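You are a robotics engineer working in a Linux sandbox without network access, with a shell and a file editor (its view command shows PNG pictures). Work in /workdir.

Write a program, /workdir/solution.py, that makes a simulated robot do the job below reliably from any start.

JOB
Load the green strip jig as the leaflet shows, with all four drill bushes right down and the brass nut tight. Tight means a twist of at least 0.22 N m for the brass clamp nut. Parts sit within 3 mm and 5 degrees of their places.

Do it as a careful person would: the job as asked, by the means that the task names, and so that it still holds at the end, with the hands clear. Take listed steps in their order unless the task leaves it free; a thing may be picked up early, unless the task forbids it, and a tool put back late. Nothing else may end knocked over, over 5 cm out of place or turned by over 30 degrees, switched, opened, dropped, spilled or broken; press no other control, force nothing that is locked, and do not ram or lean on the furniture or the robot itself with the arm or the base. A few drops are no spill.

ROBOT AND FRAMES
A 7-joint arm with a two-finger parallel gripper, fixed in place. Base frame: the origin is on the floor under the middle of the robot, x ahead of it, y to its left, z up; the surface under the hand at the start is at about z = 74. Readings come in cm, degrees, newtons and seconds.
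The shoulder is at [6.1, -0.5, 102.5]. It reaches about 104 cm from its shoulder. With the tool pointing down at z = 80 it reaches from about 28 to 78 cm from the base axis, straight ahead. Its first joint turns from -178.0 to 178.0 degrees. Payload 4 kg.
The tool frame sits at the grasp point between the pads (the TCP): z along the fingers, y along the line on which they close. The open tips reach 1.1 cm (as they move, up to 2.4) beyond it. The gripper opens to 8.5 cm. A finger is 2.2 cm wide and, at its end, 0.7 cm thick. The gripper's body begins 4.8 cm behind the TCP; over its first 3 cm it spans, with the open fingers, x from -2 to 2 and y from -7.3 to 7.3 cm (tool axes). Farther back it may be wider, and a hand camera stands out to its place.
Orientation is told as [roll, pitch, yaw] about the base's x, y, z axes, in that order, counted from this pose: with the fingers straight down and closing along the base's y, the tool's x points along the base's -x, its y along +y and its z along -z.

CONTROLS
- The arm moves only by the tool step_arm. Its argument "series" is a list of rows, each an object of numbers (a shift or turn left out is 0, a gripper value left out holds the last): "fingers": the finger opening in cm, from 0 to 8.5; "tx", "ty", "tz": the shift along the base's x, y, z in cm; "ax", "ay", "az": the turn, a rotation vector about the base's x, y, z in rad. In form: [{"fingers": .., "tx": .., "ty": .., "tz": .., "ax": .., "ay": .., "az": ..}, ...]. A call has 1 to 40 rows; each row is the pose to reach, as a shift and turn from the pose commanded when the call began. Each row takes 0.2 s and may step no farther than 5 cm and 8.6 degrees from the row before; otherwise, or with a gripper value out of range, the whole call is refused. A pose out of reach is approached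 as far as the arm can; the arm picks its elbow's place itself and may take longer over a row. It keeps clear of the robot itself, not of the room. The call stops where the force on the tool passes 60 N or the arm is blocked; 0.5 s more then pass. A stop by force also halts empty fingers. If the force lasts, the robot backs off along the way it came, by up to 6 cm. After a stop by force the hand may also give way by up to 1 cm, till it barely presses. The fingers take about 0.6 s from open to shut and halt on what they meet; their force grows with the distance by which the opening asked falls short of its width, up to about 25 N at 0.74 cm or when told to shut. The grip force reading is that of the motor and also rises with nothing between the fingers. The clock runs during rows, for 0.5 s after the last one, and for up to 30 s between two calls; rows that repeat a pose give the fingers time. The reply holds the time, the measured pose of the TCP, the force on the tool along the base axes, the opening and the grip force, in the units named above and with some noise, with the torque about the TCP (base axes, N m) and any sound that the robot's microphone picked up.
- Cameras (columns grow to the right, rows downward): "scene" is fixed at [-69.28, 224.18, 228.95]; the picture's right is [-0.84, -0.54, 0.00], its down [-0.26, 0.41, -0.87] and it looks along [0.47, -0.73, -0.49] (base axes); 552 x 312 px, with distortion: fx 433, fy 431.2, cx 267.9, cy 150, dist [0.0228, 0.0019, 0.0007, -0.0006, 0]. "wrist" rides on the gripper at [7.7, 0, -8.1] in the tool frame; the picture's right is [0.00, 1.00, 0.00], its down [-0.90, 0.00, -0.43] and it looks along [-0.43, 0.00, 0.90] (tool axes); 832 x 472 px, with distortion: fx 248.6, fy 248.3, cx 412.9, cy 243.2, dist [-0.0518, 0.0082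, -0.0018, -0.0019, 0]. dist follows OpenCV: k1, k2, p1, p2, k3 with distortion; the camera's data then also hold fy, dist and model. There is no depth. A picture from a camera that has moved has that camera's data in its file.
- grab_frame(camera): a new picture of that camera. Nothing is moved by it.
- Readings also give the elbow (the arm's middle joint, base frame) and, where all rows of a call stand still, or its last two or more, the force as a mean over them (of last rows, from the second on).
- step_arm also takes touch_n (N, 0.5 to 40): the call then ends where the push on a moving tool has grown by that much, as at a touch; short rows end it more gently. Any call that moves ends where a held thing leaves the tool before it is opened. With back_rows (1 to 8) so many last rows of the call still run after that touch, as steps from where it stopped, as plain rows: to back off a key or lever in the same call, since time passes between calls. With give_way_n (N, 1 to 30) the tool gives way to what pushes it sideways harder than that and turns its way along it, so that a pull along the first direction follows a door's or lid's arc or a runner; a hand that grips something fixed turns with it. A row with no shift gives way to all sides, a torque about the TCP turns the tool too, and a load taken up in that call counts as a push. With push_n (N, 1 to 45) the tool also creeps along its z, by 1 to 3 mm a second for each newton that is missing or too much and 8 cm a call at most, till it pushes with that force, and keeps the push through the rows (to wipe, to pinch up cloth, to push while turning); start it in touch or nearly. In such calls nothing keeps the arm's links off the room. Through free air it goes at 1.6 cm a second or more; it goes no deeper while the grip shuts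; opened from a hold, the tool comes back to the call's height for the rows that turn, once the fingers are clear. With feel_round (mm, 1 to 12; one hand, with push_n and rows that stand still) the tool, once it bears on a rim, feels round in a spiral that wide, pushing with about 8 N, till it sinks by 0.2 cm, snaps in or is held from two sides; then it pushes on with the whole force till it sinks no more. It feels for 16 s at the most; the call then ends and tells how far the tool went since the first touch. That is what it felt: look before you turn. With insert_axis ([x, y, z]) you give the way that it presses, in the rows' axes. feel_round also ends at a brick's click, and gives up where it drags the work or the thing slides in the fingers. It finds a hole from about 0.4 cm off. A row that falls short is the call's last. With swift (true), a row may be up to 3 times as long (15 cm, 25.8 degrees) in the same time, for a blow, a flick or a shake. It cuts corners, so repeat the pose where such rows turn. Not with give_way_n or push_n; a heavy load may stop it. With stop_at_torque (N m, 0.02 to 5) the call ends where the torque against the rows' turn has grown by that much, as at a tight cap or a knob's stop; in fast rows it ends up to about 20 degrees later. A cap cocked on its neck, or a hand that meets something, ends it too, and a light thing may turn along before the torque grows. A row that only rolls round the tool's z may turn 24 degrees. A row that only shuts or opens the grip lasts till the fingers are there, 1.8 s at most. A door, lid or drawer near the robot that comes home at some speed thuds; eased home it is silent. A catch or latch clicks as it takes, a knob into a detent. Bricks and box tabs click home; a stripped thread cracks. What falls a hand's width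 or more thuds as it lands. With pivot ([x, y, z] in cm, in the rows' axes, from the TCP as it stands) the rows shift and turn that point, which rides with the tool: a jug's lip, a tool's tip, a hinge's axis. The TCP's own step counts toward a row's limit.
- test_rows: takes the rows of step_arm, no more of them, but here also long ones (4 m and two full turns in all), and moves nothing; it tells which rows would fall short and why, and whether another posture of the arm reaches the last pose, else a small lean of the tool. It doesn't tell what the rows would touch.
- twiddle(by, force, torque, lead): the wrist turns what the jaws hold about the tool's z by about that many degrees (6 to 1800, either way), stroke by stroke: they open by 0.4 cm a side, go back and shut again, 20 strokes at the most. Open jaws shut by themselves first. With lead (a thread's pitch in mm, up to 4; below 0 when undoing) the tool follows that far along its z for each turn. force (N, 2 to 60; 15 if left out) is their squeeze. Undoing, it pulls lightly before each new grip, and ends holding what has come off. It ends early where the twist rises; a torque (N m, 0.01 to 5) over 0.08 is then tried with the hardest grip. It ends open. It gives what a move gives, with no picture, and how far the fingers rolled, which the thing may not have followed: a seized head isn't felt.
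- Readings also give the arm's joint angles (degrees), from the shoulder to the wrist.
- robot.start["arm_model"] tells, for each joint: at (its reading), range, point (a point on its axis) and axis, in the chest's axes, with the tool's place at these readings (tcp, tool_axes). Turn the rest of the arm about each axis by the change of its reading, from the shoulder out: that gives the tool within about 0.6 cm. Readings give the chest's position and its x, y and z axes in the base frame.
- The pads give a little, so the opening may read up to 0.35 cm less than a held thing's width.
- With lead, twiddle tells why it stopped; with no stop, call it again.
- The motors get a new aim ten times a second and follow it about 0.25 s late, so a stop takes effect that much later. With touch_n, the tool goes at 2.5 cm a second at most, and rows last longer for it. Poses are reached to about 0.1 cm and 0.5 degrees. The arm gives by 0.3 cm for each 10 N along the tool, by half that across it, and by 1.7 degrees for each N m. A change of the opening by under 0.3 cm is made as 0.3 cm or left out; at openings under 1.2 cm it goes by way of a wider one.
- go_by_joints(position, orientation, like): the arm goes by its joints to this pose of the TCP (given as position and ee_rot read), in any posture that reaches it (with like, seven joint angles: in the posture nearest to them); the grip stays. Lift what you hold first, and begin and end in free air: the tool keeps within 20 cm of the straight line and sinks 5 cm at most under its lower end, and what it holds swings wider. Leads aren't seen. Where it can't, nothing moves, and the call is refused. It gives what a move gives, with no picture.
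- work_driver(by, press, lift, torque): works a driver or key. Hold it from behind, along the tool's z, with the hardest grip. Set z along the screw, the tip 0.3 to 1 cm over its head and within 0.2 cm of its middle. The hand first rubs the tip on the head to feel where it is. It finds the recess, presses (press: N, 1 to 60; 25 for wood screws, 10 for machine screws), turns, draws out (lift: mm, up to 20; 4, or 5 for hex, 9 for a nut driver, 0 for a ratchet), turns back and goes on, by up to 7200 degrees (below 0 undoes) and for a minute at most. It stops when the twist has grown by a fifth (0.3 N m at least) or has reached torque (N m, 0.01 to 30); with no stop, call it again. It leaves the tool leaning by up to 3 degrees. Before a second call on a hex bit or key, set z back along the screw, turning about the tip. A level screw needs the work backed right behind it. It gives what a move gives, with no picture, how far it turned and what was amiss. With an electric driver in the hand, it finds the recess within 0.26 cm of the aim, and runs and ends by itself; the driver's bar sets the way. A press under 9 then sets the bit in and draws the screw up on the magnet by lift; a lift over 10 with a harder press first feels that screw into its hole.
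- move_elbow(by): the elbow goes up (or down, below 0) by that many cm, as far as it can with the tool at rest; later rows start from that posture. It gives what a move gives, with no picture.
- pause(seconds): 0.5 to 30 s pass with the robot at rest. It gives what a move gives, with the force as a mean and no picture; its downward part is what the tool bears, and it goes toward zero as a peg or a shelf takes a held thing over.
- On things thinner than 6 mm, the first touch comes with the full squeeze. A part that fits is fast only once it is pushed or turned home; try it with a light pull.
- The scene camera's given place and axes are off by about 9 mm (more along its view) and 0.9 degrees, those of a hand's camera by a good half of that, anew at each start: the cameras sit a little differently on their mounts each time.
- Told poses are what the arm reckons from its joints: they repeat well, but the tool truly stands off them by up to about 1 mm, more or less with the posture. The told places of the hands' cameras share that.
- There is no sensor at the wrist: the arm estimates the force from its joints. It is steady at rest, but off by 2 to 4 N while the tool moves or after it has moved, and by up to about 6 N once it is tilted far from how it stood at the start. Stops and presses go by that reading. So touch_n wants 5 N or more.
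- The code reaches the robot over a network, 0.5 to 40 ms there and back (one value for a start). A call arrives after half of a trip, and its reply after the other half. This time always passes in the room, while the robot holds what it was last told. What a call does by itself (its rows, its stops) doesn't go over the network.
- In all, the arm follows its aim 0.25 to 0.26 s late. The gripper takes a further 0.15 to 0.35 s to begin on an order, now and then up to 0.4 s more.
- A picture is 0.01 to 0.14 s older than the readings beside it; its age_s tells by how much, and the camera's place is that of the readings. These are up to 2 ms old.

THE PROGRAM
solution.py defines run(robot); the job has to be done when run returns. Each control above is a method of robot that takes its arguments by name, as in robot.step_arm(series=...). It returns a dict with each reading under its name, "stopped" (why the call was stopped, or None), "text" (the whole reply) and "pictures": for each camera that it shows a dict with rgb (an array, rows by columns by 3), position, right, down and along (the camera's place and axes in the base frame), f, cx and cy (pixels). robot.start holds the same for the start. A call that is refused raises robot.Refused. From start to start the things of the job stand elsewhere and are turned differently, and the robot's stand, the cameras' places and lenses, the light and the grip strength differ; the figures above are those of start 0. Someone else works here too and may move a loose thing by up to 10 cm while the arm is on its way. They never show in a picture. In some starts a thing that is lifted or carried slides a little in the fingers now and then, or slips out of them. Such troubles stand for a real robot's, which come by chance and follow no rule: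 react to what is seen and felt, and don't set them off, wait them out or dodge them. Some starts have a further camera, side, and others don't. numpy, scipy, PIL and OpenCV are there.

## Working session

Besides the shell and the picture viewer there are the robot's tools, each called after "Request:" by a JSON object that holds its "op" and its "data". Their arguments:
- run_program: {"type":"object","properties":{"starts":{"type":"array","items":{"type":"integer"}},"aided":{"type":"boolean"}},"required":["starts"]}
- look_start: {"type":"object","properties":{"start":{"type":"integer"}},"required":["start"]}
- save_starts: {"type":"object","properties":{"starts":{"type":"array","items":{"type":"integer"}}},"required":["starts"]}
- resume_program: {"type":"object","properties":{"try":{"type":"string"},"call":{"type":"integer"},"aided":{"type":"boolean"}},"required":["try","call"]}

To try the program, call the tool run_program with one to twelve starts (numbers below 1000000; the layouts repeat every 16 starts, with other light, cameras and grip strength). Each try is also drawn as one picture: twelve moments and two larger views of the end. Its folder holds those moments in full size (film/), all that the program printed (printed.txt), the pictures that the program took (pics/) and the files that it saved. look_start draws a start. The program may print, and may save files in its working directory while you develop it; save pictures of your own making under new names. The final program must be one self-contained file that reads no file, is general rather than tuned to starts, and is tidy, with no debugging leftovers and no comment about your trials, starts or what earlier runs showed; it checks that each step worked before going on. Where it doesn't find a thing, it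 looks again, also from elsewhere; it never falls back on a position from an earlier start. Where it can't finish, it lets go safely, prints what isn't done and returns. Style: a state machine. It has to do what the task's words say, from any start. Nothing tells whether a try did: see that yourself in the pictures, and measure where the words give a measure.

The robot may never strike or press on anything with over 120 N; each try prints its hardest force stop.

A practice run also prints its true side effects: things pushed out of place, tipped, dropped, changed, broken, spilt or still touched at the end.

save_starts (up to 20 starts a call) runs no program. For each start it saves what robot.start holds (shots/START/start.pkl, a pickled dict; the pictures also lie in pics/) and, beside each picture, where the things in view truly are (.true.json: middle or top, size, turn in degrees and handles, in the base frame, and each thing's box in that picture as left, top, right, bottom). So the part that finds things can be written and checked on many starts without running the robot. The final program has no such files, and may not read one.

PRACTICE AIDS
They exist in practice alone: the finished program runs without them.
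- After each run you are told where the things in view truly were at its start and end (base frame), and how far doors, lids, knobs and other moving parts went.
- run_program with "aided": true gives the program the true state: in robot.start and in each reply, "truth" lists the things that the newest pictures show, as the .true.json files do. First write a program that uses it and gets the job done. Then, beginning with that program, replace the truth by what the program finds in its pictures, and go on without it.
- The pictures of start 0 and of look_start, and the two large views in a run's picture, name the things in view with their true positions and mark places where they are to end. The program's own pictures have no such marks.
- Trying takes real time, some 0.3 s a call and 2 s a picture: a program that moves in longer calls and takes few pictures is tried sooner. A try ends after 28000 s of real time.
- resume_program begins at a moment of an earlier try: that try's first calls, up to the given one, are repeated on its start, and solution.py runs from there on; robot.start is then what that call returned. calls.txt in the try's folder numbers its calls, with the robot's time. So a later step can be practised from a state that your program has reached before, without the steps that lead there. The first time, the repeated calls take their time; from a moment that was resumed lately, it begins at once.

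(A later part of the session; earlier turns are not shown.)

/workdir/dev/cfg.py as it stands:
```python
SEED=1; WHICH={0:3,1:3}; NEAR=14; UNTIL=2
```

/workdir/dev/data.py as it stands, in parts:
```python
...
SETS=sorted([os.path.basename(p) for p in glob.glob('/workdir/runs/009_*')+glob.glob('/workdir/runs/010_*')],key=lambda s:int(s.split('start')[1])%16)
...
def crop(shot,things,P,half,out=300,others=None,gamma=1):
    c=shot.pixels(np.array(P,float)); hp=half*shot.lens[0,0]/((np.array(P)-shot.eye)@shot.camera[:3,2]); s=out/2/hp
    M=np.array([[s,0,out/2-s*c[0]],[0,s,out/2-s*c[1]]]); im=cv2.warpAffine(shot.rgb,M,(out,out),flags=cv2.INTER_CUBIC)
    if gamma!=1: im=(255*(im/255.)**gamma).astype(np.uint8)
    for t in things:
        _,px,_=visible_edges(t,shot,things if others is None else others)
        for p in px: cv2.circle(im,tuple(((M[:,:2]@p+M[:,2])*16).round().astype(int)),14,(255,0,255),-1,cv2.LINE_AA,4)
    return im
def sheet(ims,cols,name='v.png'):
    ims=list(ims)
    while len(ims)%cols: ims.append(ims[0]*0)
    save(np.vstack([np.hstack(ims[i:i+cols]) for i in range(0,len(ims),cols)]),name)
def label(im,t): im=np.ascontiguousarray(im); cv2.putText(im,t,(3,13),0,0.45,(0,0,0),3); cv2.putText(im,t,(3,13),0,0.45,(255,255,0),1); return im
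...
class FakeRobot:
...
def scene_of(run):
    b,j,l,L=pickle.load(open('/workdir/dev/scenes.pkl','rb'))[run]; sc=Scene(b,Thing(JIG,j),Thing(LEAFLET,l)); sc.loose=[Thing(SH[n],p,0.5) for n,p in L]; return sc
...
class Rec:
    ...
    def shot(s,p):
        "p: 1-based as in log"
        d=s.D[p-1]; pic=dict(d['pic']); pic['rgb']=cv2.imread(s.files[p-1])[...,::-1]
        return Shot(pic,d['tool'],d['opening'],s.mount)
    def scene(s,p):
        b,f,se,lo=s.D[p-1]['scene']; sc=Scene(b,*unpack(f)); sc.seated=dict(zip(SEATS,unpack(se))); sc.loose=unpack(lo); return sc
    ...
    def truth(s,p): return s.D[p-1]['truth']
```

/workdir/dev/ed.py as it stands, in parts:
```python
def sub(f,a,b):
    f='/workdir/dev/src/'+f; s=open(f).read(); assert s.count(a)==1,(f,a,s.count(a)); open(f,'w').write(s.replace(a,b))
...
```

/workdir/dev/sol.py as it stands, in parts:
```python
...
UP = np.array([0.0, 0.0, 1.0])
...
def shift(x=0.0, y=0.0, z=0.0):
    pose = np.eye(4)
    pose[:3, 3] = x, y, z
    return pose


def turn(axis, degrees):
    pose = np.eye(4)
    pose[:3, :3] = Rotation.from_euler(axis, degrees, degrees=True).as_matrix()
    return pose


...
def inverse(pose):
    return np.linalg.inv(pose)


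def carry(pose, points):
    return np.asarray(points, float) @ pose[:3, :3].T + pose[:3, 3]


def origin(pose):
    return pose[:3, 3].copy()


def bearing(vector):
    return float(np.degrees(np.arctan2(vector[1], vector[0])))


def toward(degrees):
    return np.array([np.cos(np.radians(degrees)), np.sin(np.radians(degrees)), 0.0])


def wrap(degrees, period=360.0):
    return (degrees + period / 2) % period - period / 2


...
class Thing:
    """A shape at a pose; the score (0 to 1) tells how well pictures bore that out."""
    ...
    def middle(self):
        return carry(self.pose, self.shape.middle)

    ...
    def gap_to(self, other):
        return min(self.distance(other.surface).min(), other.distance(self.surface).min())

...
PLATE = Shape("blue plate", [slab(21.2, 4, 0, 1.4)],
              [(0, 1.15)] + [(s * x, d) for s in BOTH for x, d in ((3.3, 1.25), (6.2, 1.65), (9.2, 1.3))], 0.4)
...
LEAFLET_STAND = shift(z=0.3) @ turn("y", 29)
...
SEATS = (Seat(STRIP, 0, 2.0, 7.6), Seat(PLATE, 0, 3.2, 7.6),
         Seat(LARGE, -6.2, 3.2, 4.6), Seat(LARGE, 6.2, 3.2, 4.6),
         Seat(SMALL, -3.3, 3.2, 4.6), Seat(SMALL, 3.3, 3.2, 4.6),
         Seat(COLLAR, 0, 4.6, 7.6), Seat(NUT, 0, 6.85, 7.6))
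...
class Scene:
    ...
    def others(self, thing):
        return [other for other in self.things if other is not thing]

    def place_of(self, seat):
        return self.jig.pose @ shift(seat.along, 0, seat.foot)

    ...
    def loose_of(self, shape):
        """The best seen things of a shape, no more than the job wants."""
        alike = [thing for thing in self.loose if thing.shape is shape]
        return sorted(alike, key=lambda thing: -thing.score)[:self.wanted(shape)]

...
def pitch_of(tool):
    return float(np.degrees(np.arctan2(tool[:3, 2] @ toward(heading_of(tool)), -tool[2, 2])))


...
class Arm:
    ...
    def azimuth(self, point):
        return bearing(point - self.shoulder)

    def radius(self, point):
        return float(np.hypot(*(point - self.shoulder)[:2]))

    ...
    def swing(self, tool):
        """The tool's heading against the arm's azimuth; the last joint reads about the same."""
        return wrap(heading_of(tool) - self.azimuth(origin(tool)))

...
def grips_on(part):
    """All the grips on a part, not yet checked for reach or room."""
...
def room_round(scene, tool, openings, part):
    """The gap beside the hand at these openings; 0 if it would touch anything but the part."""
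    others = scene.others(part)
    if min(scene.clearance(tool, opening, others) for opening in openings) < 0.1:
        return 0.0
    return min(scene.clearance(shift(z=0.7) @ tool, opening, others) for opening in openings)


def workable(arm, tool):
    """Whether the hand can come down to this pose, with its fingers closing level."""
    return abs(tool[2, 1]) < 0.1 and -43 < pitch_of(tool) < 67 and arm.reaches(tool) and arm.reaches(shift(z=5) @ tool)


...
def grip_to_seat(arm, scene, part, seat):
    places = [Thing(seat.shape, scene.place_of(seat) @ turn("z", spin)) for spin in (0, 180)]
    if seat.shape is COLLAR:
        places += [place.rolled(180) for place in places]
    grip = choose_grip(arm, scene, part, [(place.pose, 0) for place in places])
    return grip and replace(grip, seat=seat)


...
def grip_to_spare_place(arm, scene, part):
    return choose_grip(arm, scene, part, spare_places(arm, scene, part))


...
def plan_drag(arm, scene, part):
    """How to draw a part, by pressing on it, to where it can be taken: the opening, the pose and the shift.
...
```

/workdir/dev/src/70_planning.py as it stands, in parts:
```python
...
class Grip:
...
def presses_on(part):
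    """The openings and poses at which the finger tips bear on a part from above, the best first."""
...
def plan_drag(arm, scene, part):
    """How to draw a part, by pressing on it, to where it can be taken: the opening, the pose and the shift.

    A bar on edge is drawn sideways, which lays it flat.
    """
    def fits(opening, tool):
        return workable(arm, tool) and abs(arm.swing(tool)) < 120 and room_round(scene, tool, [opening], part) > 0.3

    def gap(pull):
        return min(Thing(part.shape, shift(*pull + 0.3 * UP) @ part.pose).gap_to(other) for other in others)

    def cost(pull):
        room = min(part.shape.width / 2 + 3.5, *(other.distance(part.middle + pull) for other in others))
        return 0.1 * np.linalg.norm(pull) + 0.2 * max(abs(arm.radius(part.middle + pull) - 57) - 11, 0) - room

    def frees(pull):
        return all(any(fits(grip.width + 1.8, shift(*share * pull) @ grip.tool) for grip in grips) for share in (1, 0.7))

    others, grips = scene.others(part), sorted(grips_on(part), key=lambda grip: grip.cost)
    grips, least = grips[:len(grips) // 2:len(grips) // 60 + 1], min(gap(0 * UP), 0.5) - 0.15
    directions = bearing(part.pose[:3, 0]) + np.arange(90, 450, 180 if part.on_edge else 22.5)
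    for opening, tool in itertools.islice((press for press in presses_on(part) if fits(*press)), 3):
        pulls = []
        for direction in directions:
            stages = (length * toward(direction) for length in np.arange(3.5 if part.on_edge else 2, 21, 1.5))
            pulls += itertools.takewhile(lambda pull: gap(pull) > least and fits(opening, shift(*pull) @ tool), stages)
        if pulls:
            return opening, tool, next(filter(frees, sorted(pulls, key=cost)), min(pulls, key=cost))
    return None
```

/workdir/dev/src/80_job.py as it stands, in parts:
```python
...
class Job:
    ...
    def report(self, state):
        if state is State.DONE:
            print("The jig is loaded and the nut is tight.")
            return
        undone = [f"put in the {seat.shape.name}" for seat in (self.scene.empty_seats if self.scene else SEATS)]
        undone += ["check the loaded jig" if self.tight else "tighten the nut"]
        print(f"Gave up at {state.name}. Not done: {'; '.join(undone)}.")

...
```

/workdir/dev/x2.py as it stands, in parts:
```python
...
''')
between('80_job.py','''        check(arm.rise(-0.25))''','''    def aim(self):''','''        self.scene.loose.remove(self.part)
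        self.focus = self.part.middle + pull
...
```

```bash
cd /workdir/dev; cat > t20.py <<'E'
from data import *
R=Rec('024_start5'); arm=Arm(FakeRobot())
import json
for p in (44,49,54,85):
    sc=R.scene(p); part=sc.loose_of(PLATE)[0] if sc.loose_of(PLATE) else None
    print(p,'jig',sc.jig.middle.round(1),bearing(sc.jig.pose[:3,0]),'leaf',sc.leaflet.middle.round(1),part and part.middle.round(1),arm.shoulder)
    if not part: continue
    gs=[g for g in grips_on(part) if workable(arm,g.tool)]
    print(' workable',len(gs))
    rows=[(round(pitch_of(g.tool)),round(arm.swing(g.tool)),round(room_round(sc,g.tool,(g.width,g.width+1.8),part),2),round(room_round(sc,g.tool,(g.width,g.width+0.7),part),2)) for g in gs]
    print(sorted(set(rows),key=lambda r:-r[2])[:8])
    t=time.time(); print(' seat',grip_to_seat(arm,sc,part,SEATS[1]) is not None,time.time()-t); t=time.time(); print(' spare',grip_to_spare_place(arm,sc,part) is not None,time.time()-t)
    print([ (o.shape.name,o.middle.round(1),round(part.gap_to(o),1)) for o in sc.others(part)])
E
python3 t20.py; grep -n "shoulder\|chest" /workdir/runs/024_start5/moves.txt | head -1 | cut -c1-700
```

```text
44 jig [70.9  5.  77.9] 89.94088362394342 leaf [99.  -3.1 87.4] [78.4 16.9 74.8] [  6.     0.   102.47]
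 workable 0
[]
 seat False 0.010445833206176758
 spare False 0.16192030906677246
[('leaflet', array([99. , -3.1, 87.4]), np.float64(10.6)), ('jig', array([70.9,  5. , 77.9]), np.float64(0.9)), ('steel strip', array([70.9,  5. , 76.7]), np.float64(3.3)), ('bush block', array([82.8, -9.7, 75.1]), np.float64(8.9)), ('large bush', array([83.5, -8. , 76. ]), np.float64(13.5)), ('brass nut', array([ 54.2, -25. ,  75. ]), np.float64(36.5)), ('small bush', array([ 71.9, -13.7,  75.4]), np.float64(19.5)), ('small bush', array([ 85.1, -17.4,  75.1]), np.float64(23.0)), ('collar', array([54.5, -6.4, 74.8]), np.float64(23.7)), ('large bush', array([59.5, -5.6, 75.4]), np.float64(19.2))]
49 jig [70.9  5.  77.9] 89.94088362394342 leaf [99.  -3.1 87.4] [78.3 14.5 74.8] [  6.     0.   102.47]
 workable 0
[]
 seat False 0.010965347290039062
 spare False 0.15689325332641602
[('leaflet', array([99. , -3.1, 87.4]), np.float64(10.5)), ('jig', array([70.9,  5. , 77.9]), np.float64(0.9)), ('steel strip', array([70.9,  5. , 76.7]), np.float64(3.3)), ('bush block', array([82.8, -9.7, 75.1]), np.float64(6.8)), ('large bush', array([83.5, -8. , 76. ]), np.float64(11.2)), ('brass nut', array([ 54.2, -25. ,  75. ]), np.float64(34.6)), ('small bush', array([ 71.9, -13.7,  75.4]), np.float64(17.2)), ('small bush', array([ 85.1, -17.4,  75.1]), np.float64(20.6)), ('collar', array([54.5, -6.4, 74.8]), np.float64(22.6)), ('large bush', array([59.5, -5.6, 75.4]), np.float64(17.9))]
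54 jig [70.9  5.  77.9] 89.94088362394342 leaf [99.  -3.1 87.4] [79.9 11.2 74.8] [  6.     0.   102.47]
 workable 0
[]
 seat False 0.011172771453857422
 spare False 0.15254807472229004
[('leaflet', array([99. , -3.1, 87.4]), np.float64(9.0)), ('jig', array([70.9,  5. , 77.9]), np.float64(2.4)), ('steel strip', array([70.9,  5. , 76.7]), np.float64(4.8)), ('bush block', array([82.8, -9.7, 75.1]), np.float64(3.2)), ('brass nut', array([ 54.2, -25. ,  75. ]), np.float64(33.0)), ('small bush', array([ 71.9, -13.7,  75.4]), np.float64(14.4)), ('small bush', array([ 85.1, -17.4,  75.1]), np.float64(17.1)), ('collar', array([54.5, -6.4, 74.8]), np.float64(22.8)), ('large bush', array([59.5, -5.6, 75.4]), np.float64(17.9)), ('large bush', array([83.5, -8. , 76. ]), np.float64(7.6))]
85 jig [70.9  5.  77.9] 89.91795670863577 leaf [98.9 -3.1 87.4] [80.7  9.6 74.8] [  6.     0.   102.47]
 workable 0
[]
 seat False 0.01111745834350586
 spare False 0.1529088020324707
[('leaflet', array([98.9, -3.1, 87.4]), np.float64(8.1)), ('jig', array([70.9,  5. , 77.9]), np.float64(3.3)), ('steel strip', array([70.9,  5. , 76.7]), np.float64(5.7)), ('collar', array([54.5, -6.4, 74.8]), np.float64(23.3)), ('large bush', array([59.6, -5.6, 75.4]), np.float64(18.4)), ('brass nut', array([ 54.2, -25. ,  75. ]), np.float64(32.5)), ('small bush', array([ 85.1, -17.4,  75.1]), np.float64(15.5)), ('bush block', array([82.8, -9.7, 75.1]), np.float64(1.5)), ('large bush', array([83.5, -8. , 76. ]), np.float64(6.0)), ('small bush', array([ 71.9, -13.7,  75.4]), np.float64(13.4))]
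1:1 step_arm 6 {} time: 1.7; position: [49.36, -22.62, 111.97]; ee_rot: [-0.1, -0.1, 0.0]; wrist_force: [0.7, -0.5, -1.2]; ft_torque: [0.16, 0.13, 0.05]; grip_width: 8.53; grip_force: 0.0; joint angles: [-8.2, 26.2, 35.2, 62.4, -14.8, 95.4, -140.8]; elbow: [24.6, -3.4, 140.1]; joints allow a turn about the tool's z of: [40.0, -340.0]; chest position: [-0.01, -0.01, 102.49]; chest axes: [[1.0, 0.0, 0.0], [0.0, 1.0, 0.0], [0.0, 0.0, 1.0]]
```

```bash
cd /workdir/dev; python3 - <<'E'
import cv2,glob,numpy as np
ims=[cv2.imread(f'/workdir/shots/{s}/pics/'+sorted(x for x in __import__('os').listdir(f'/workdir/shots/{s}/pics') if x.endswith('scene.png'))[0]) for s in (0,2,5,7)]
ims=[cv2.resize(i,(552,312)) for i in ims]
cv2.imwrite('v.png',np.vstack([np.hstack(ims[:2]),np.hstack(ims[2:])]))
E
```

```text
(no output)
```

View /workdir/dev/v.png

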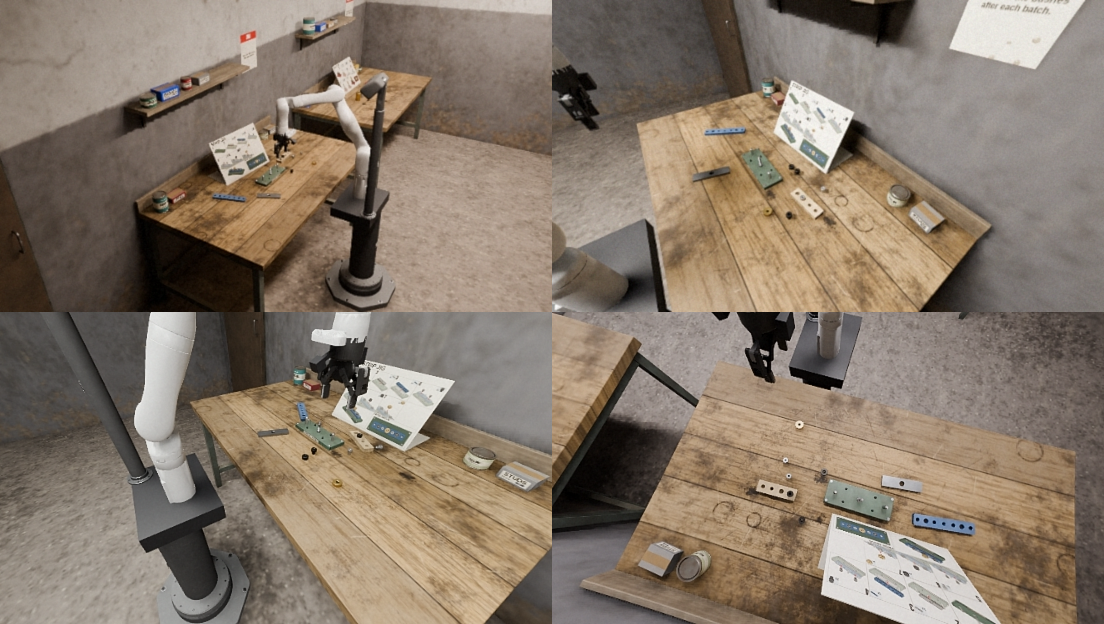

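```bash
cd /workdir/dev; cat > t21.py <<'E'
"drag planner on synthetic bar poses"
from data import *
rng=np.random.default_rng(int(sys.argv[1])); arm=Arm(FakeRobot()); stat=Counter()
for k in range(int(sys.argv[2])):
    run=SETS[rng.integers(16)]; sc=scene_of(run); i=rng.integers(0,2); t0=time.time()
    for seat in SEATS[:i]:
        sc.loose.remove(sc.loose_of(seat.shape)[0]); sc.seated[seat]=Thing(seat.shape,sc.place_of(seat))
    seat=SEATS[i]; p=sc.loose_of(seat.shape)[0]; home=p.pose
    for _ in range(20000):
        if k%2: P=sc.jig.middle+rng.uniform(-22,22,3); yaw=rng.uniform(0,360)
        else: P=origin(home)+rng.uniform(0,10)*toward(rng.uniform(0,360)); yaw=bearing(home[:3,0])+rng.normal()*20
        P[2]=sc.bench
        p.pose=shift(*P)@turn('z',yaw)
        gap=min(p.gap_to(o) for o in sc.others(p))
        if gap>0 and carry(inverse(sc.leaflet.pose@inverse(LEAFLET_STAND)),P)[0]<-1: break
    out=[]; d=f"{k} {run[4:]} {p.shape.name[:5]} r{arm.radius(P):.0f} sw{wrap(yaw-arm.azimuth(P),180):.0f} jig{carry(inverse(sc.jig.pose),P)[:2].round(1)} gap{gap:.1f}"
    for _ in range(6):
        g=grip_to_seat(arm,sc,p,seat)
        if g: out.append(f'SEAT'); break
        g=grip_to_spare_place(arm,sc,p)
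        if g: p.pose=g.target; out.append('spare'); continue
        dr=plan_drag(arm,sc,p)
        if not dr: out.append('NO PLAN'); break
        pull=np.reshape(dr[2],(-1,3))[-1]
        p.pose=shift(*pull)@p.pose; out.append(f"drag p{pitch_of(dr[1]):.0f} {pull[:2].round(0)} r{arm.radius(p.middle):.0f}")
    stat[(out[-1]=='SEAT',len(out))]+=1
    if 'SEAT' not in out[-1] or len(out)>2 or len(sys.argv)>3 and len(out)>1: print(d,f'{time.time()-t0:.0f}s',' | '.join(out),flush=True)
print(sorted(stat.items()))
E
(python3 t21.py 1 120 > a.log &  python3 t21.py 2 120 > b.log; wait); cut -c1-220 a.log b.log
```

```text
[((True, 1), 115), ((True, 2), 5)]
16 start30 blue  r72 sw-86 jig[ 4.  -9.7] gap0.3 2s drag p8 [0. 2.] r73 | drag p8 [ 1. -2.] r73 | drag p8 [-1.  2.] r73 | drag p8 [ 1. -2.] r73 | drag p8 [-1.  2.] r73 | drag p8 [ 1. -2.] r73
55 start18 blue  r64 sw78 jig[-6.8 -7.5] gap0.6 25s drag p0 [0. 2.] r64 | drag p0 [0. 2.] r65 | drag p0 [0. 2.] r65 | drag p0 [0. 2.] r66 | drag p0 [0. 2.] r67 | drag p0 [3. 6.] r71
[((False, 6), 2), ((True, 1), 112), ((True, 2), 6)]
```

```bash
cd /workdir/dev; cat ed.py; python3 - <<'E'
from ed import *
f='src/70_planning.py'
s=open(f).read()
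i=s.index('    others, grips = scene.others(part), sorted(grips_on(part), key=lambda grip: grip.cost)')
s=s[:i]+'''    others, presses = scene.others(part), [press for press in presses_on(part) if fits(*press)]
    grips = sorted(grips_on(part), key=lambda grip: grip.cost)
    grips, least, pulls = grips[:len(grips) // 2:len(grips) // 60 + 1], min(gap(0 * UP), 0.5) - 0.15, []
    for direction in bearing(part.pose[:3, 0]) + np.arange(90, 450, 180 if part.on_edge else 22.5):
        stages = (length * toward(direction) for length in np.arange(3.5 if part.on_edge else 2, 21, 1.5))
        pulls += itertools.takewhile(lambda pull: gap(pull) > least, stages)
    # Where no one pull frees the part, a long one takes it out of its corner for the next.
    longest = sorted(pulls, key=lambda pull: cost(pull) - 0.5 * np.linalg.norm(pull))
    for pull in itertools.chain(filter(frees, sorted(pulls, key=cost)), longest):
        shares = np.arange(1, 0, -2 / np.linalg.norm(pull))
        for opening, tool in presses:
            if all(fits(opening, shift(*share * pull) @ tool) for share in shares):
                return opening, tool, pull
    return None
'''
open(f,'w').write(s)
E
sed -e 's/if k%2: P=sc.jig.middle+rng.uniform(-22,22,3); yaw=rng.uniform(0,360)/if 1: P=sc.jig.middle+rng.uniform(-22,22,3)*(1,1,0)+8*toward(arm.azimuth(sc.jig.middle)); yaw=arm.azimuth(P)+90+rng.normal()*20/' t21.py > t22.py
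(python3 t22.py 1 100 > a.log &  python3 t22.py 2 100 > b.log; wait); cut -c1-220 a.log b.log
```

```text
def sub(f,a,b):
    f='/workdir/dev/src/'+f; s=open(f).read(); assert s.count(a)==1,(f,a,s.count(a)); open(f,'w').write(s.replace(a,b))
def between(f,a,b,new):
    f='/workdir/dev/src/'+f; s=open(f).read(); i=s.index(a); j=s.index(b,i) if b else len(s); open(f,'w').write(s[:i]+new+s[j:])
56 start11 steel r73 sw89 jig[ 4.2 -8.6] gap0.1 1s drag p24 [ 3. -9.] r73 | drag p24 [-2. -1.] r71 | SEAT
[((True, 1), 88), ((True, 2), 11), ((True, 3), 1)]
39 start19 steel r79 sw-89 jig[ -9.3 -18.3] gap1.4 1s drag p16 [-9. 14.] r74 | drag p8 [-1. -3.] r72 | SEAT
40 start22 steel r77 sw90 jig[21.  -8.6] gap2.1 1s drag p24 [-9. 18.] r80 | drag p24 [-11.  -6.] r68 | SEAT
67 start11 steel r72 sw69 jig[ 3.6 -7.6] gap0.4 6s drag p16 [-0. -9.] r69 | drag p16 [ 2. -0.] r71 | SEAT
68 start22 blue  r73 sw84 jig[15.2 -6.1] gap0.6 1s drag p16 [-6. 19.] r77 | drag p16 [-7. -6.] r68 | SEAT
78 start13 steel r85 sw-81 jig[21.6 -7.8] gap0.5 4s drag p40 [ 16. -13.] r90 | drag p40 [-16.  13.] r85 | drag p40 [ 16. -13.] r90 | drag p40 [-16.  13.] r85 | drag p40 [ 16. -13.] r90 | drag p40 [-16.  13.] r85
87 start13 blue  r83 sw64 jig[20.3 -7.3] gap3.0 1s drag p48 [-12.  16.] r87 | drag p48 [ -9. -16.] r68 | SEAT
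[((False, 6), 1), ((True, 1), 76), ((True, 2), 18), ((True, 3), 5)]
```

```bash
cd /workdir/dev; python3 - <<'E'
from ed import *
sub('80_job.py','''        undone = [f"put in the {seat.shape.name}" for seat in (self.scene.empty_seats if self.scene else SEATS)]
''','''        parts = Counter(seat.shape.name for seat in (self.scene.empty_seats if self.scene else SEATS))
        undone = [f"put in {count} x {name}" for name, count in parts.items()]
''')
E
echo 'SEED=2; WHICH={0:2,1:3}; NEAR=14; UNTIL=2' > cfg.py; ./build.sh debug.py inject.py cfg.py; python3 -c "import ast;ast.parse(open('/workdir/solution.py').read())"
```

```text
(no output)
```

Request:
{"op": "run_program", "data": {"starts": [5,1,4,6,9,11,14], "aided": true}}

```text
start 5: the program ran to its end; ended at 772 s after 351 calls; force stops 0; side effects: none; picture: runs/025_start5/film.png
truly, at the start (base frame, cm): steel wear strip middle [53.6, 17.6, 74.6], turned 160.0 degrees; blue bush plate middle [79.8, 29.2, 74.7], turned 60.0 degrees; large drill bush middle [59.7, -5.6, 75.3], turned 73.0 degrees; large drill bush middle [83.6, -8.0, 75.9], turned -113.0 degrees; small drill bush middle [72.0, -13.7, 75.3], turned 153.0 degrees; small drill bush middle [85.2, -17.4, 75.0], turned -113.0 degrees; clamp collar middle [54.6, -6.4, 74.7], turned 84.0 degrees; brass clamp nut middle [54.3, -25.0, 74.9], turned 107.0 degrees
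truly, at the end (base frame, cm): steel wear strip middle [71.0, 5.0, 76.6], turned 90.0 degrees; blue bush plate middle [62.4, 13.2, 74.7], turned 91.0 degrees; large drill bush middle [59.7, -5.6, 75.3], turned 73.0 degrees; large drill bush middle [83.6, -8.0, 75.9], turned -113.0 degrees; small drill bush middle [72.0, -13.7, 75.3], turned 153.0 degrees; small drill bush middle [85.2, -17.4, 75.0], turned -113.0 degrees; clamp collar middle [54.6, -6.4, 74.7], turned 84.0 degrees; brass clamp nut middle [54.3, -25.0, 74.9], turned 107.0 degrees
Gave up at SEARCH. Not done: put in 1 x blue plate; put in 2 x large bush; put in 2 x small bush; put in 1 x collar; put in 1 x brass nut; tighten the nut.
566s cpu140 308MB 351c 99p RECOVER0x2 SEARCH0x3 DRAG0x1 RECOVER1x14 SEARCH1x17 DRAG1x3

start 1: the program ran to its end; ended at 400 s after 188 calls; force stops 0; side effects: none; picture: runs/025_start1/film.png
truly, at the start (base frame, cm): steel wear strip middle [56.5, 15.7, 74.6], turned -88.0 degrees; blue bush plate middle [65.2, 37.9, 74.7], turned 147.0 degrees; large drill bush middle [58.7, -5.3, 75.3], turned -67.0 degrees; large drill bush middle [59.5, -12.4, 75.3], turned -156.0 degrees; small drill bush middle [74.8, -17.6, 75.9], turned -90.0 degrees; small drill bush middle [62.4, -30.5, 75.3], turned 172.0 degrees; clamp collar middle [77.5, -3.7, 74.7], turned -151.0 degrees; brass clamp nut middle [60.3, -21.3, 74.9], turned -20.0 degrees
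truly, at the end (base frame, cm): steel wear strip middle [66.0, 10.0, 76.6], turned -90.0 degrees; blue bush plate middle [66.0, 10.0, 77.9], turned 90.0 degrees; large drill bush middle [58.7, -5.3, 75.3], turned -67.0 degrees; large drill bush middle [59.5, -12.4, 75.3], turned -156.0 degrees; small drill bush middle [74.8, -17.6, 75.9], turned -90.0 degrees; small drill bush middle [62.4, -30.5, 75.3], turned 172.0 degrees; clamp collar middle [77.5, -3.7, 74.7], turned -151.0 degrees; brass clamp nut middle [60.3, -21.3, 74.9], turned -20.0 degrees; leaflet middle [90.3, 22.3, 87.3], turned -96.0 degrees; drill bush block middle [74.8, -15.6, 74.9], turned -90.0 degrees
The jig is loaded and the nut is tight.
362s cpu83 301MB 188c 52p RECOVER0x2 SEARCH0x2 RECOVER1x3 SEARCH1x3

start 4: the program ran to its end; ended at 484 s after 206 calls; force stops 0; side effects: none; picture: runs/025_start4/film.png
truly, at the start (base frame, cm): steel wear strip middle [45.9, 28.9, 74.6], turned 27.0 degrees; blue bush plate middle [65.6, 30.9, 74.7], turned -152.0 degrees; large drill bush middle [74.2, 1.2, 75.3], turned 75.0 degrees; large drill bush middle [73.7, -6.2, 75.3], turned 34.0 degrees; small drill bush middle [75.2, -23.0, 75.3], turned -31.0 degrees; small drill bush middle [59.3, -25.8, 75.3], turned -177.0 degrees; clamp collar middle [50.5, 7.3, 74.7], turned 82.0 degrees; brass clamp nut middle [41.0, -16.6, 74.9], turned -15.0 degrees; drill bush block middle [66.0, -22.0, 74.9], turned -90.0 degrees
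truly, at the end (base frame, cm): steel wear strip middle [61.0, 5.0, 76.6], turned -90.0 degrees; blue bush plate middle [61.0, 5.0, 77.9], turned -90.0 degrees; large drill bush middle [74.2, 1.2, 75.3], turned 75.0 degrees; large drill bush middle [73.7, -6.2, 75.3], turned 34.0 degrees; small drill bush middle [75.2, -23.0, 75.3], turned -31.0 degrees; small drill bush middle [59.3, -25.8, 75.3], turned -177.0 degrees; clamp collar middle [50.5, 7.3, 74.7], turned 82.0 degrees; brass clamp nut middle [41.0, -16.6, 74.9], turned -15.0 degrees; leaflet middle [91.5, 4.6, 87.3], turned -91.0 degrees; drill bush block middle [66.0, -22.0, 74.9], turned -90.0 degrees
The jig is loaded and the nut is tight.
449s cpu134 301MB 206c 56p RECOVER0x2 SEARCH0x2 RECOVER1x4 SEARCH1x4

start 6: the program ran to its end; ended at 1119 s after 468 calls; force stops 0; side effects: none; picture: runs/025_start6/film.png
truly, at the start (base frame, cm): steel wear strip middle [67.2, 49.2, 74.6], turned 43.0 degrees; blue bush plate middle [54.6, 34.7, 74.7], turned -157.0 degrees; large drill bush middle [56.4, 1.8, 75.3], turned -162.0 degrees; large drill bush middle [62.1, -11.0, 75.3], turned -30.0 degrees; small drill bush middle [72.3, -14.5, 75.9], turned -90.0 degrees; small drill bush middle [78.0, -15.1, 75.3], turned 83.0 degrees; clamp collar middle [75.2, -1.4, 74.7], turned 132.0 degrees; brass clamp nut middle [56.0, -13.2, 74.9], turned 38.0 degrees
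truly, at the end (base frame, cm): steel wear strip middle [72.4, 27.9, 75.5], turned 108.0 degrees; blue bush plate middle [54.6, 34.7, 74.7], turned -157.0 degrees; large drill bush middle [56.4, 1.8, 75.3], turned -162.0 degrees; large drill bush middle [62.1, -11.0, 75.3], turned -30.0 degrees; small drill bush middle [72.3, -14.5, 75.9], turned -90.0 degrees; small drill bush middle [78.0, -15.1, 75.3], turned 83.0 degrees; clamp collar middle [75.2, -1.4, 74.7], turned 132.0 degrees; brass clamp nut middle [56.0, -13.2, 74.9], turned 38.0 degrees; leaflet middle [91.0, 15.5, 87.3], turned -93.0 degrees
Gave up at CHOOSE. Not done: put in 1 x steel strip; put in 1 x blue plate; put in 2 x large bush; put in 2 x small bush; put in 1 x collar; put in 1 x brass nut; tighten the nut.
930s cpu419 308MB 468c 168p SURVEY0x3 RECOVER0x14 SEARCH0x16 DRAG0x14 SWEEP0x2

start 9: the program ran to its end; ended at 1733 s after 536 calls; force stops 0; side effects: none; picture: runs/025_start9/film.png
truly, at the start (base frame, cm): steel wear strip middle [46.2, 1.4, 74.6], turned 67.0 degrees; blue bush plate middle [62.6, 41.7, 74.7], turned -75.0 degrees; large drill bush middle [69.4, -8.3, 75.3], turned -52.0 degrees; large drill bush middle [53.2, -13.8, 75.3], turned -129.0 degrees; small drill bush middle [62.7, -11.7, 75.3], turned 130.0 degrees; small drill bush middle [58.5, -16.9, 75.3], turned 93.0 degrees; clamp collar middle [69.2, 7.6, 74.7], turned 18.0 degrees; brass clamp nut middle [49.9, -25.4, 74.9], turned 155.0 degrees
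truly, at the end (base frame, cm): steel wear strip middle [61.0, 5.0, 76.6], turned 90.0 degrees; blue bush plate middle [64.1, 15.3, 77.3], turned -76.0 degrees; large drill bush middle [69.4, -8.3, 75.3], turned -52.0 degrees; large drill bush middle [53.2, -13.8, 75.3], turned -129.0 degrees; small drill bush middle [62.7, -11.7, 75.3], turned 130.0 degrees; small drill bush middle [58.5, -16.9, 75.3], turned 93.0 degrees; clamp collar middle [69.2, 7.6, 74.7], turned 18.0 degrees; brass clamp nut middle [49.9, -25.4, 74.9], turned 155.0 degrees; leaflet middle [88.1, 5.8, 87.3], turned -73.0 degrees; drill bush block middle [66.0, -22.0, 74.9], turned -90.0 degrees
Gave up at SWEEP. Not done: put in 1 x blue plate; put in 2 x large bush; put in 2 x small bush; put in 1 x collar; put in 1 x brass nut; tighten the nut.
1649s cpu1038 299MB 536c 208p RECOVER0x2 SEARCH0x3 DRAG0x1 RECOVER1x3 SEARCH1x5 SWEEP1x5 DRAG1x2

start 11: the program ran to its end; ended at 483 s after 221 calls; force stops 0; side effects: none; picture: runs/025_start11/film.png
truly, at the start (base frame, cm): steel wear strip middle [56.4, 52.6, 74.6], turned -70.0 degrees; blue bush plate middle [49.6, 27.8, 74.7], turned 100.0 degrees; large drill bush middle [58.9, 3.4, 75.3], turned -143.0 degrees; large drill bush middle [70.0, -5.9, 75.3], turned 99.0 degrees; small drill bush middle [76.3, -3.9, 74.9], turned -67.0 degrees; small drill bush middle [60.7, -2.4, 75.3], turned 135.0 degrees; clamp collar middle [47.6, 12.1, 74.7], turned -85.0 degrees; brass clamp nut middle [43.5, -8.0, 74.9], turned -40.0 degrees
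truly, at the end (base frame, cm): 
The jig is loaded and the nut is tight.
469s cpu129 315MB 221c 62p RECOVER0x2 SEARCH0x4 DRAG0x2 RECOVER1x3 SEARCH1x3

start 14: the program ran to its end; ended at 409 s after 190 calls; force stops 0; side effects: none; picture: runs/025_start14/film.png
truly, at the start (base frame, cm): steel wear strip middle [40.0, 22.4, 74.6], turned 101.0 degrees; blue bush plate middle [79.2, 21.5, 74.7], turned -98.0 degrees; large drill bush middle [75.2, -0.9, 75.3], turned 52.0 degrees; large drill bush middle [59.2, -6.4, 75.9], turned -115.0 degrees; small drill bush middle [70.7, -20.3, 75.3], turned 142.0 degrees; small drill bush middle [84.2, -10.4, 75.3], turned -157.0 degrees; clamp collar middle [79.0, 6.2, 74.7], turned 86.0 degrees; brass clamp nut middle [58.0, -21.2, 74.9], turned -149.0 degrees
truly, at the end (base frame, cm): steel wear strip middle [66.0, 15.0, 76.6], turned 90.0 degrees; blue bush plate middle [66.0, 15.0, 77.9], turned -90.0 degrees; large drill bush middle [75.2, -0.9, 75.3], turned 52.0 degrees; large drill bush middle [59.2, -6.4, 75.9], turned -115.0 degrees; small drill bush middle [70.7, -20.3, 75.3], turned 142.0 degrees; small drill bush middle [84.2, -10.4, 75.3], turned -157.0 degrees; clamp collar middle [79.0, 6.2, 74.7], turned 86.0 degrees; brass clamp nut middle [58.0, -21.2, 74.9], turned -149.0 degrees; leaflet middle [94.6, 20.6, 87.3], turned -91.0 degrees; drill bush block middle [58.4, -8.0, 74.9], turned -115.0 degrees
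The jig is loaded and the nut is tight.
346s cpu79 308MB 190c 52p RECOVER0x2 SEARCH0x2 RECOVER1x3 SEARCH1x3
```

```bash
cd /workdir/runs; for r in 025_start5 025_start6 025_start9; do echo == $r; grep -E "DRAGPLAN|GRIP|INJECT|STOPPED|AIM [TF]" $r/log.txt | cut -c1-170 | tail -n +12 | head -32; done
```

```text
== 025_start5
c122 p37 AIM True <blue plate [79.77, 29.06, 74.74] y59.7 t0.0 s0.57> 0.57 [0.06, -0.11, 0.0]
c130 p38 INJECT <blue plate [75.4, 13.66, 83.63] y-102.0 t0.1 s0.00>
c140 p42 DRAGPLAN <blue plate [78.35, 17.34, 74.74] y89.5 t0.0 s0.53> [74.95, 13.38, 76.89, -13.86, 24.0] [0.17, 20.0, 0.0]
c143 p43 AIM True <blue plate [78.32, 17.37, 74.74] y89.7 t0.0 s0.53> 0.55 [-0.03, 0.03, 0.0]
c158 p47 DRAGPLAN <blue plate [78.7, 37.76, 74.74] y90.0 t0.0 s0.54> [82.43, 27.27, 76.89, -27.27, 24.0] [-12.93, -5.36, 0.0]
c161 p48 AIM True <blue plate [78.63, 37.75, 74.74] y89.9 t0.0 s0.54> 0.57 [-0.07, -0.01, 0.0]
c175 p52 GRIP <blue plate [65.56, 32.43, 74.74] y89.3 t0.0 s0.57> [67.83, 28.57, 76.54, 60.7, 0.0] 5.80 0.29 True 0.00
c178 p53 AIM True <blue plate [65.64, 32.43, 74.74] y89.5 t0.0 s0.57> 0.51 [0.07, 0.0, 0.0]
c186 p54 INJECT <blue plate [70.45, 14.68, 83.65] y-90.2 t0.0 s0.00>
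c196 p58 GRIP <blue plate [60.0, 19.48, 74.74] y90.4 t0.0 s0.56> [57.41, 19.84, 76.54, 70.6, 0.0] 5.80 0.29 True 0.00
c199 p59 AIM True <blue plate [60.0, 19.43, 74.74] y90.5 t0.0 s0.56> 0.48 [0.0, -0.05, 0.0]
c207 p60 INJECT <blue plate [67.17, 11.11, 83.16] y-89.8 t0.0 s0.00>
c244 p76 DRAGPLAN <blue plate [64.35, 13.19, 76.11] y91.0 t90.1 s0.54> [59.84, 12.75, 79.22, -11.78, 0.0] [-20.0, -0.34, 0.0]
c247 p77 AIM True <blue plate [64.39, 13.17, 76.11] y90.9 t90.1 s0.54> 0.45 [0.03, -0.03, 0.0]
c260 p79 STOPPED Stopped('the arm fell short')
c271 p81 STOPPED Stopped('the arm fell short')
c279 p83 STOPPED Stopped('the arm fell short')
c287 p85 STOPPED Stopped('the arm fell short')
c295 p87 STOPPED Stopped('the arm fell short')
c306 p89 STOPPED Stopped('the arm fell short')
c314 p91 STOPPED Stopped('the arm fell short')
c322 p93 STOPPED Stopped('the arm fell short')
c330 p95 STOPPED Stopped('the arm fell short')
c341 p97 STOPPED Stopped('the arm fell short')
c349 p99 STOPPED Stopped('the arm fell short')
== 025_start6
c118 p39 AIM True <steel strip [72.32, 27.91, 75.57] y108.7 t30.8 s0.69> 0.49 [-0.04, -0.02, 0.0]
c120 p39 STOPPED Stopped('nothing is felt')
c157 p55 DRAGPLAN <steel strip [72.36, 27.97, 75.56] y108.9 t30.8 s0.68> [72.77, 22.82, 78.46, -3.89, 16.0] [3.31, 1.14, 0.0]
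c160 p56 AIM True <steel strip [72.34, 27.91, 75.56] y108.7 t30.8 s0.68> 0.46 [-0.02, -0.05, 0.0]
c162 p56 STOPPED Stopped('nothing is felt')
c184 p64 DRAGPLAN <steel strip [72.35, 27.94, 75.56] y108.8 t30.8 s0.67> [72.75, 22.8, 78.46, -4.03, 16.0] [3.31, 1.13, 0.0]
c187 p65 AIM True <steel strip [72.34, 27.94, 75.56] y108.5 t30.8 s0.67> 0.48 [-0.01, 0.0, 0.0]
c189 p65 STOPPED Stopped('nothing is felt')
c199 p69 DRAGPLAN <steel strip [72.36, 27.95, 75.56] y108.8 t30.8 s0.71> [72.77, 22.8, 78.46, -4.03, 16.0] [3.31, 1.13, 0.0]
c202 p70 AIM True <steel strip [72.37, 27.9, 75.56] y108.9 t30.8 s0.71> 0.50 [0.0, -0.04, 0.0]
c204 p70 STOPPED Stopped('nothing is felt')
c214 p74 DRAGPLAN <steel strip [72.36, 27.95, 75.56] y108.8 t30.8 s0.71> [72.77, 22.8, 78.46, -4.05, 16.0] [3.31, 1.13, 0.0]
c217 p75 AIM True <steel strip [72.34, 27.93, 75.56] y108.3 t30.8 s0.71> 0.47 [-0.02, -0.02, 0.0]
c219 p75 STOPPED Stopped('nothing is felt')
c229 p79 DRAGPLAN <steel strip [72.38, 27.96, 75.56] y108.8 t30.8 s0.71> [72.79, 22.81, 78.46, -4.04, 16.0] [3.31, 1.13, 0.0]
c232 p80 AIM True <steel strip [72.35, 27.94, 75.56] y108.5 t30.8 s0.71> 0.47 [-0.03, -0.02, 0.0]
c234 p80 STOPPED Stopped('nothing is felt')
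c247 p84 DRAGPLAN <steel strip [72.35, 27.95, 75.56] y108.7 t30.8 s0.70> [72.75, 22.81, 78.46, -4.11, 16.0] [3.32, 1.12, 0.0]
c250 p85 AIM True <steel strip [72.31, 27.92, 75.56] y108.2 t30.8 s0.70> 0.45 [-0.04, -0.03, 0.0]
c252 p85 STOPPED Stopped('nothing is felt')
c289 p101 DRAGPLAN <steel strip [72.37, 27.97, 75.55] y108.5 t30.8 s0.66> [72.78, 22.81, 78.45, -4.33, 16.0] [3.32, 1.11, 0.0]
c292 p102 AIM True <steel strip [72.36, 27.94, 75.55] y108.1 t30.8 s0.66> 0.47 [-0.01, -0.03, 0.0]
c294 p102 STOPPED Stopped('nothing is felt')
c404 p148 DRAGPLAN <steel strip [72.39, 27.93, 75.55] y108.3 t30.8 s0.67> [72.78, 22.78, 78.45, -4.5, 16.0] [3.32, 1.1, 0.0]
c407 p149 AIM True <steel strip [72.39, 27.9, 75.55] y108.2 t30.8 s0.67> 0.50 [-0.0, -0.03, 0.0]
c409 p149 STOPPED Stopped('nothing is felt')
c419 p153 DRAGPLAN <steel strip [72.39, 27.95, 75.55] y108.4 t30.8 s0.71> [72.79, 22.8, 78.45, -4.44, 16.0] [3.32, 1.1, 0.0]
c422 p154 AIM True <steel strip [72.38, 27.92, 75.55] y108.1 t30.8 s0.71> 0.50 [-0.0, -0.03, 0.0]
c424 p154 STOPPED Stopped('nothing is felt')
c437 p158 DRAGPLAN <steel strip [72.38, 27.95, 75.55] y108.4 t30.8 s0.71> [72.78, 22.8, 78.45, -4.43, 16.0] [3.32, 1.1, 0.0]
c440 p159 AIM True <steel strip [72.39, 27.93, 75.55] y108.0 t30.8 s0.71> 0.46 [0.01, -0.02, 0.0]
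c442 p159 STOPPED Stopped('nothing is felt')
== 025_start9
c114 p33 AIM True <blue plate [62.65, 41.73, 74.67] y104.6 t0.0 s0.52> 0.49 [-0.11, 0.03, 0.0]
c122 p34 INJECT <blue plate [63.26, 11.69, 83.65] y-87.2 t0.0 s0.00>
c174 p56 DRAGPLAN <blue plate [63.11, 14.93, 75.27] y96.1 t0.0 s0.32> [59.92, 19.16, 78.45, -19.16, 0.0] [-0.85, 7.96, 0.0]
c177 p57 AIM False <blue plate [63.11, 14.93, 75.27] y96.1 t0.0 s0.32> 0.16 [0.0, 0.0, 0.0]
c177 p57 STOPPED Stopped('something has moved')
c291 p105 DRAGPLAN <blue plate [82.61, -6.91, 75.18] y105.9 t82.4 s0.36> [77.89, -8.88, 79.74, 38.88, 48.0] [-6.25, -1.79, 0.0]
c294 p106 AIM True <blue plate [82.61, -6.91, 75.18] y105.9 t82.4 s0.36> 0.00 [0.0, 0.0, 0.0]
c296 p106 STOPPED Stopped('nothing is felt')
```

```bash
cd /workdir/dev; grep -nE "UPDATE|STATE" ../runs/025_start9/log.txt | awk -F'[<]' '{print $1}' | sed -n 28,60p | cut -c1-60 | tr '\n' '|'; python3 - <<'E'
from data import *
R=Rec('025_start9')
for p in (35,36,37,38):
    T=[t for t in R.truth(p) or [] if 'plate' in t['name']]; print(p,T and {k:T[0][k] for k in ('centre','yaw','tilt')})
ims=[label(crop(R.shot(p),[],(64.1,13.3,77.3),15,400),str(p)) for p in (35,36,37,38,57,58)]
sheet(ims,3)
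E
sed -n '/c247/,/c272/p' ../runs/025_start5/log.txt | cut -c1-150; grep -E "^(258|259|260) " ../runs/025_start5/moves.txt | cut -c1-520
```

```text
50:c111 p32 STATE AIM 1 0|52:c114 p33 STATE TAKE 1 0|57:c122 p34 STATE RECOVER 1 0|58:c123 p34 STATE SEARCH 1 0|60:c132 p38 UPDATE 73.97 |61:c132 p38 STATE SWEEP 1 0|63:c141 p42 UPDATE 73.97 |65:c146 p44 UPDATE 73.97 |67:c155 p48 UPDATE 73.97 |69:c160 p50 UPDATE 73.97 |71:c165 p52 UPDATE 73.97 |73:c174 p56 UPDATE 73.97 |74:c174 p56 STATE CHOOSE 1 1|76:c174 p56 STATE DRAG 1 0|79:c177 p57 STATE RECOVER 1 1|80:c178 p57 STATE SEARCH 1 1|82:c187 p61 UPDATE 73.97 |83:c187 p61 STATE SWEEP 1 1|85:c192 p63 UPDATE 73.97 |87:c201 p67 UPDATE 73.97 |89:c210 p71 UPDATE 73.97 |91:c215 p73 UPDATE 73.97 |93:c220 p75 UPDATE 73.97 |95:c229 p79 UPDATE 73.97 |97:c238 p83 UPDATE 73.97 |98:c247 p87 UPDATE 73.97 |99:c252 p89 UPDATE 73.97 |100:c257 p91 UPDATE 73.97 |101:c266 p95 UPDATE 73.97 |102:c275 p99 UPDATE 73.97 |103:c286 p103 UPDATE 73.97 |104:c291 p105 UPDATE 73.97 |105:c291 p105 STATE CHOOSE 1 2|35 {'centre': [64.1, 15.3, 77.3], 'yaw': -76.0, 'tilt': 13}
36 {'centre': [64.1, 15.3, 77.3], 'yaw': -76.0, 'tilt': 13}
37 {'centre': [64.1, 15.3, 77.3], 'yaw': -76.0, 'tilt': 13}
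38 {'centre': [64.1, 15.3, 77.3], 'yaw': -76.0, 'tilt': 13}
c247 p77 AIM True <blue plate [64.39, 13.17, 76.11] y90.9 t90.1 s0.54> 0.45 [0.03, -0.03, 0.0]
c253 p77 STATE SEARCH 1 5
c260 p79 STOPPED Stopped('the arm fell short')
c260 p79 STATE RECOVER 1 3
c264 p79 UNWIND
c264 p79 STATE SEARCH 1 6
c271 p81 STOPPED Stopped('the arm fell short')
c271 p81 STATE RECOVER 1 4
c272 p81 STATE SEARCH 1 7
259 step_arm 24 {} time: 568.1; position: [15.57, 5.91, 104.01]; ee_rot: [-0.4, -35.9, 64.9]; wrist_force: [1.7, 0.4, 0.3]; ft_torque: [0.01, 0.46, 0.17]; grip_width: 8.53; grip_force: 0.1; joint angles: [-2.9, -40.6, 29.2, 137.9, -17.6, 79.5, -85.9]; elbow: [-21.22, 0.78, 134.6]; out of reach, approached as far as the arm can: row 23 (row 23: the arm would meet the robot's body; short by 1.0 cm and 5.0 degrees); joints allow a turn about the tool's z of: [0.0, 0.0]; chest position: [-0.01, -0.01, 102.49]; chest ax
260 step_arm 5 {} time: 568.8; position: [15.49, 5.89, 104.0]; ee_rot: [-0.4, -35.9, 65.0]; wrist_force: [0.6, 0.9, 0.5]; ft_torque: [-0.04, 0.33, 0.02]; grip_width: 8.53; grip_force: 0.1; joint angles: [-3.0, -40.8, 29.3, 138.0, -17.5, 79.6, -85.9]; elbow: [-21.22, 0.78, 134.6]; out of reach, approached as far as the arm can: row 1 (row 1: the arm would meet the robot's body; short by 1.4 cm and 7.0 degrees); joints allow a turn about the tool's z of: [0.0, 0.0]; chest position: [-0.01, -0.01, 102.49]; chest axes:
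```

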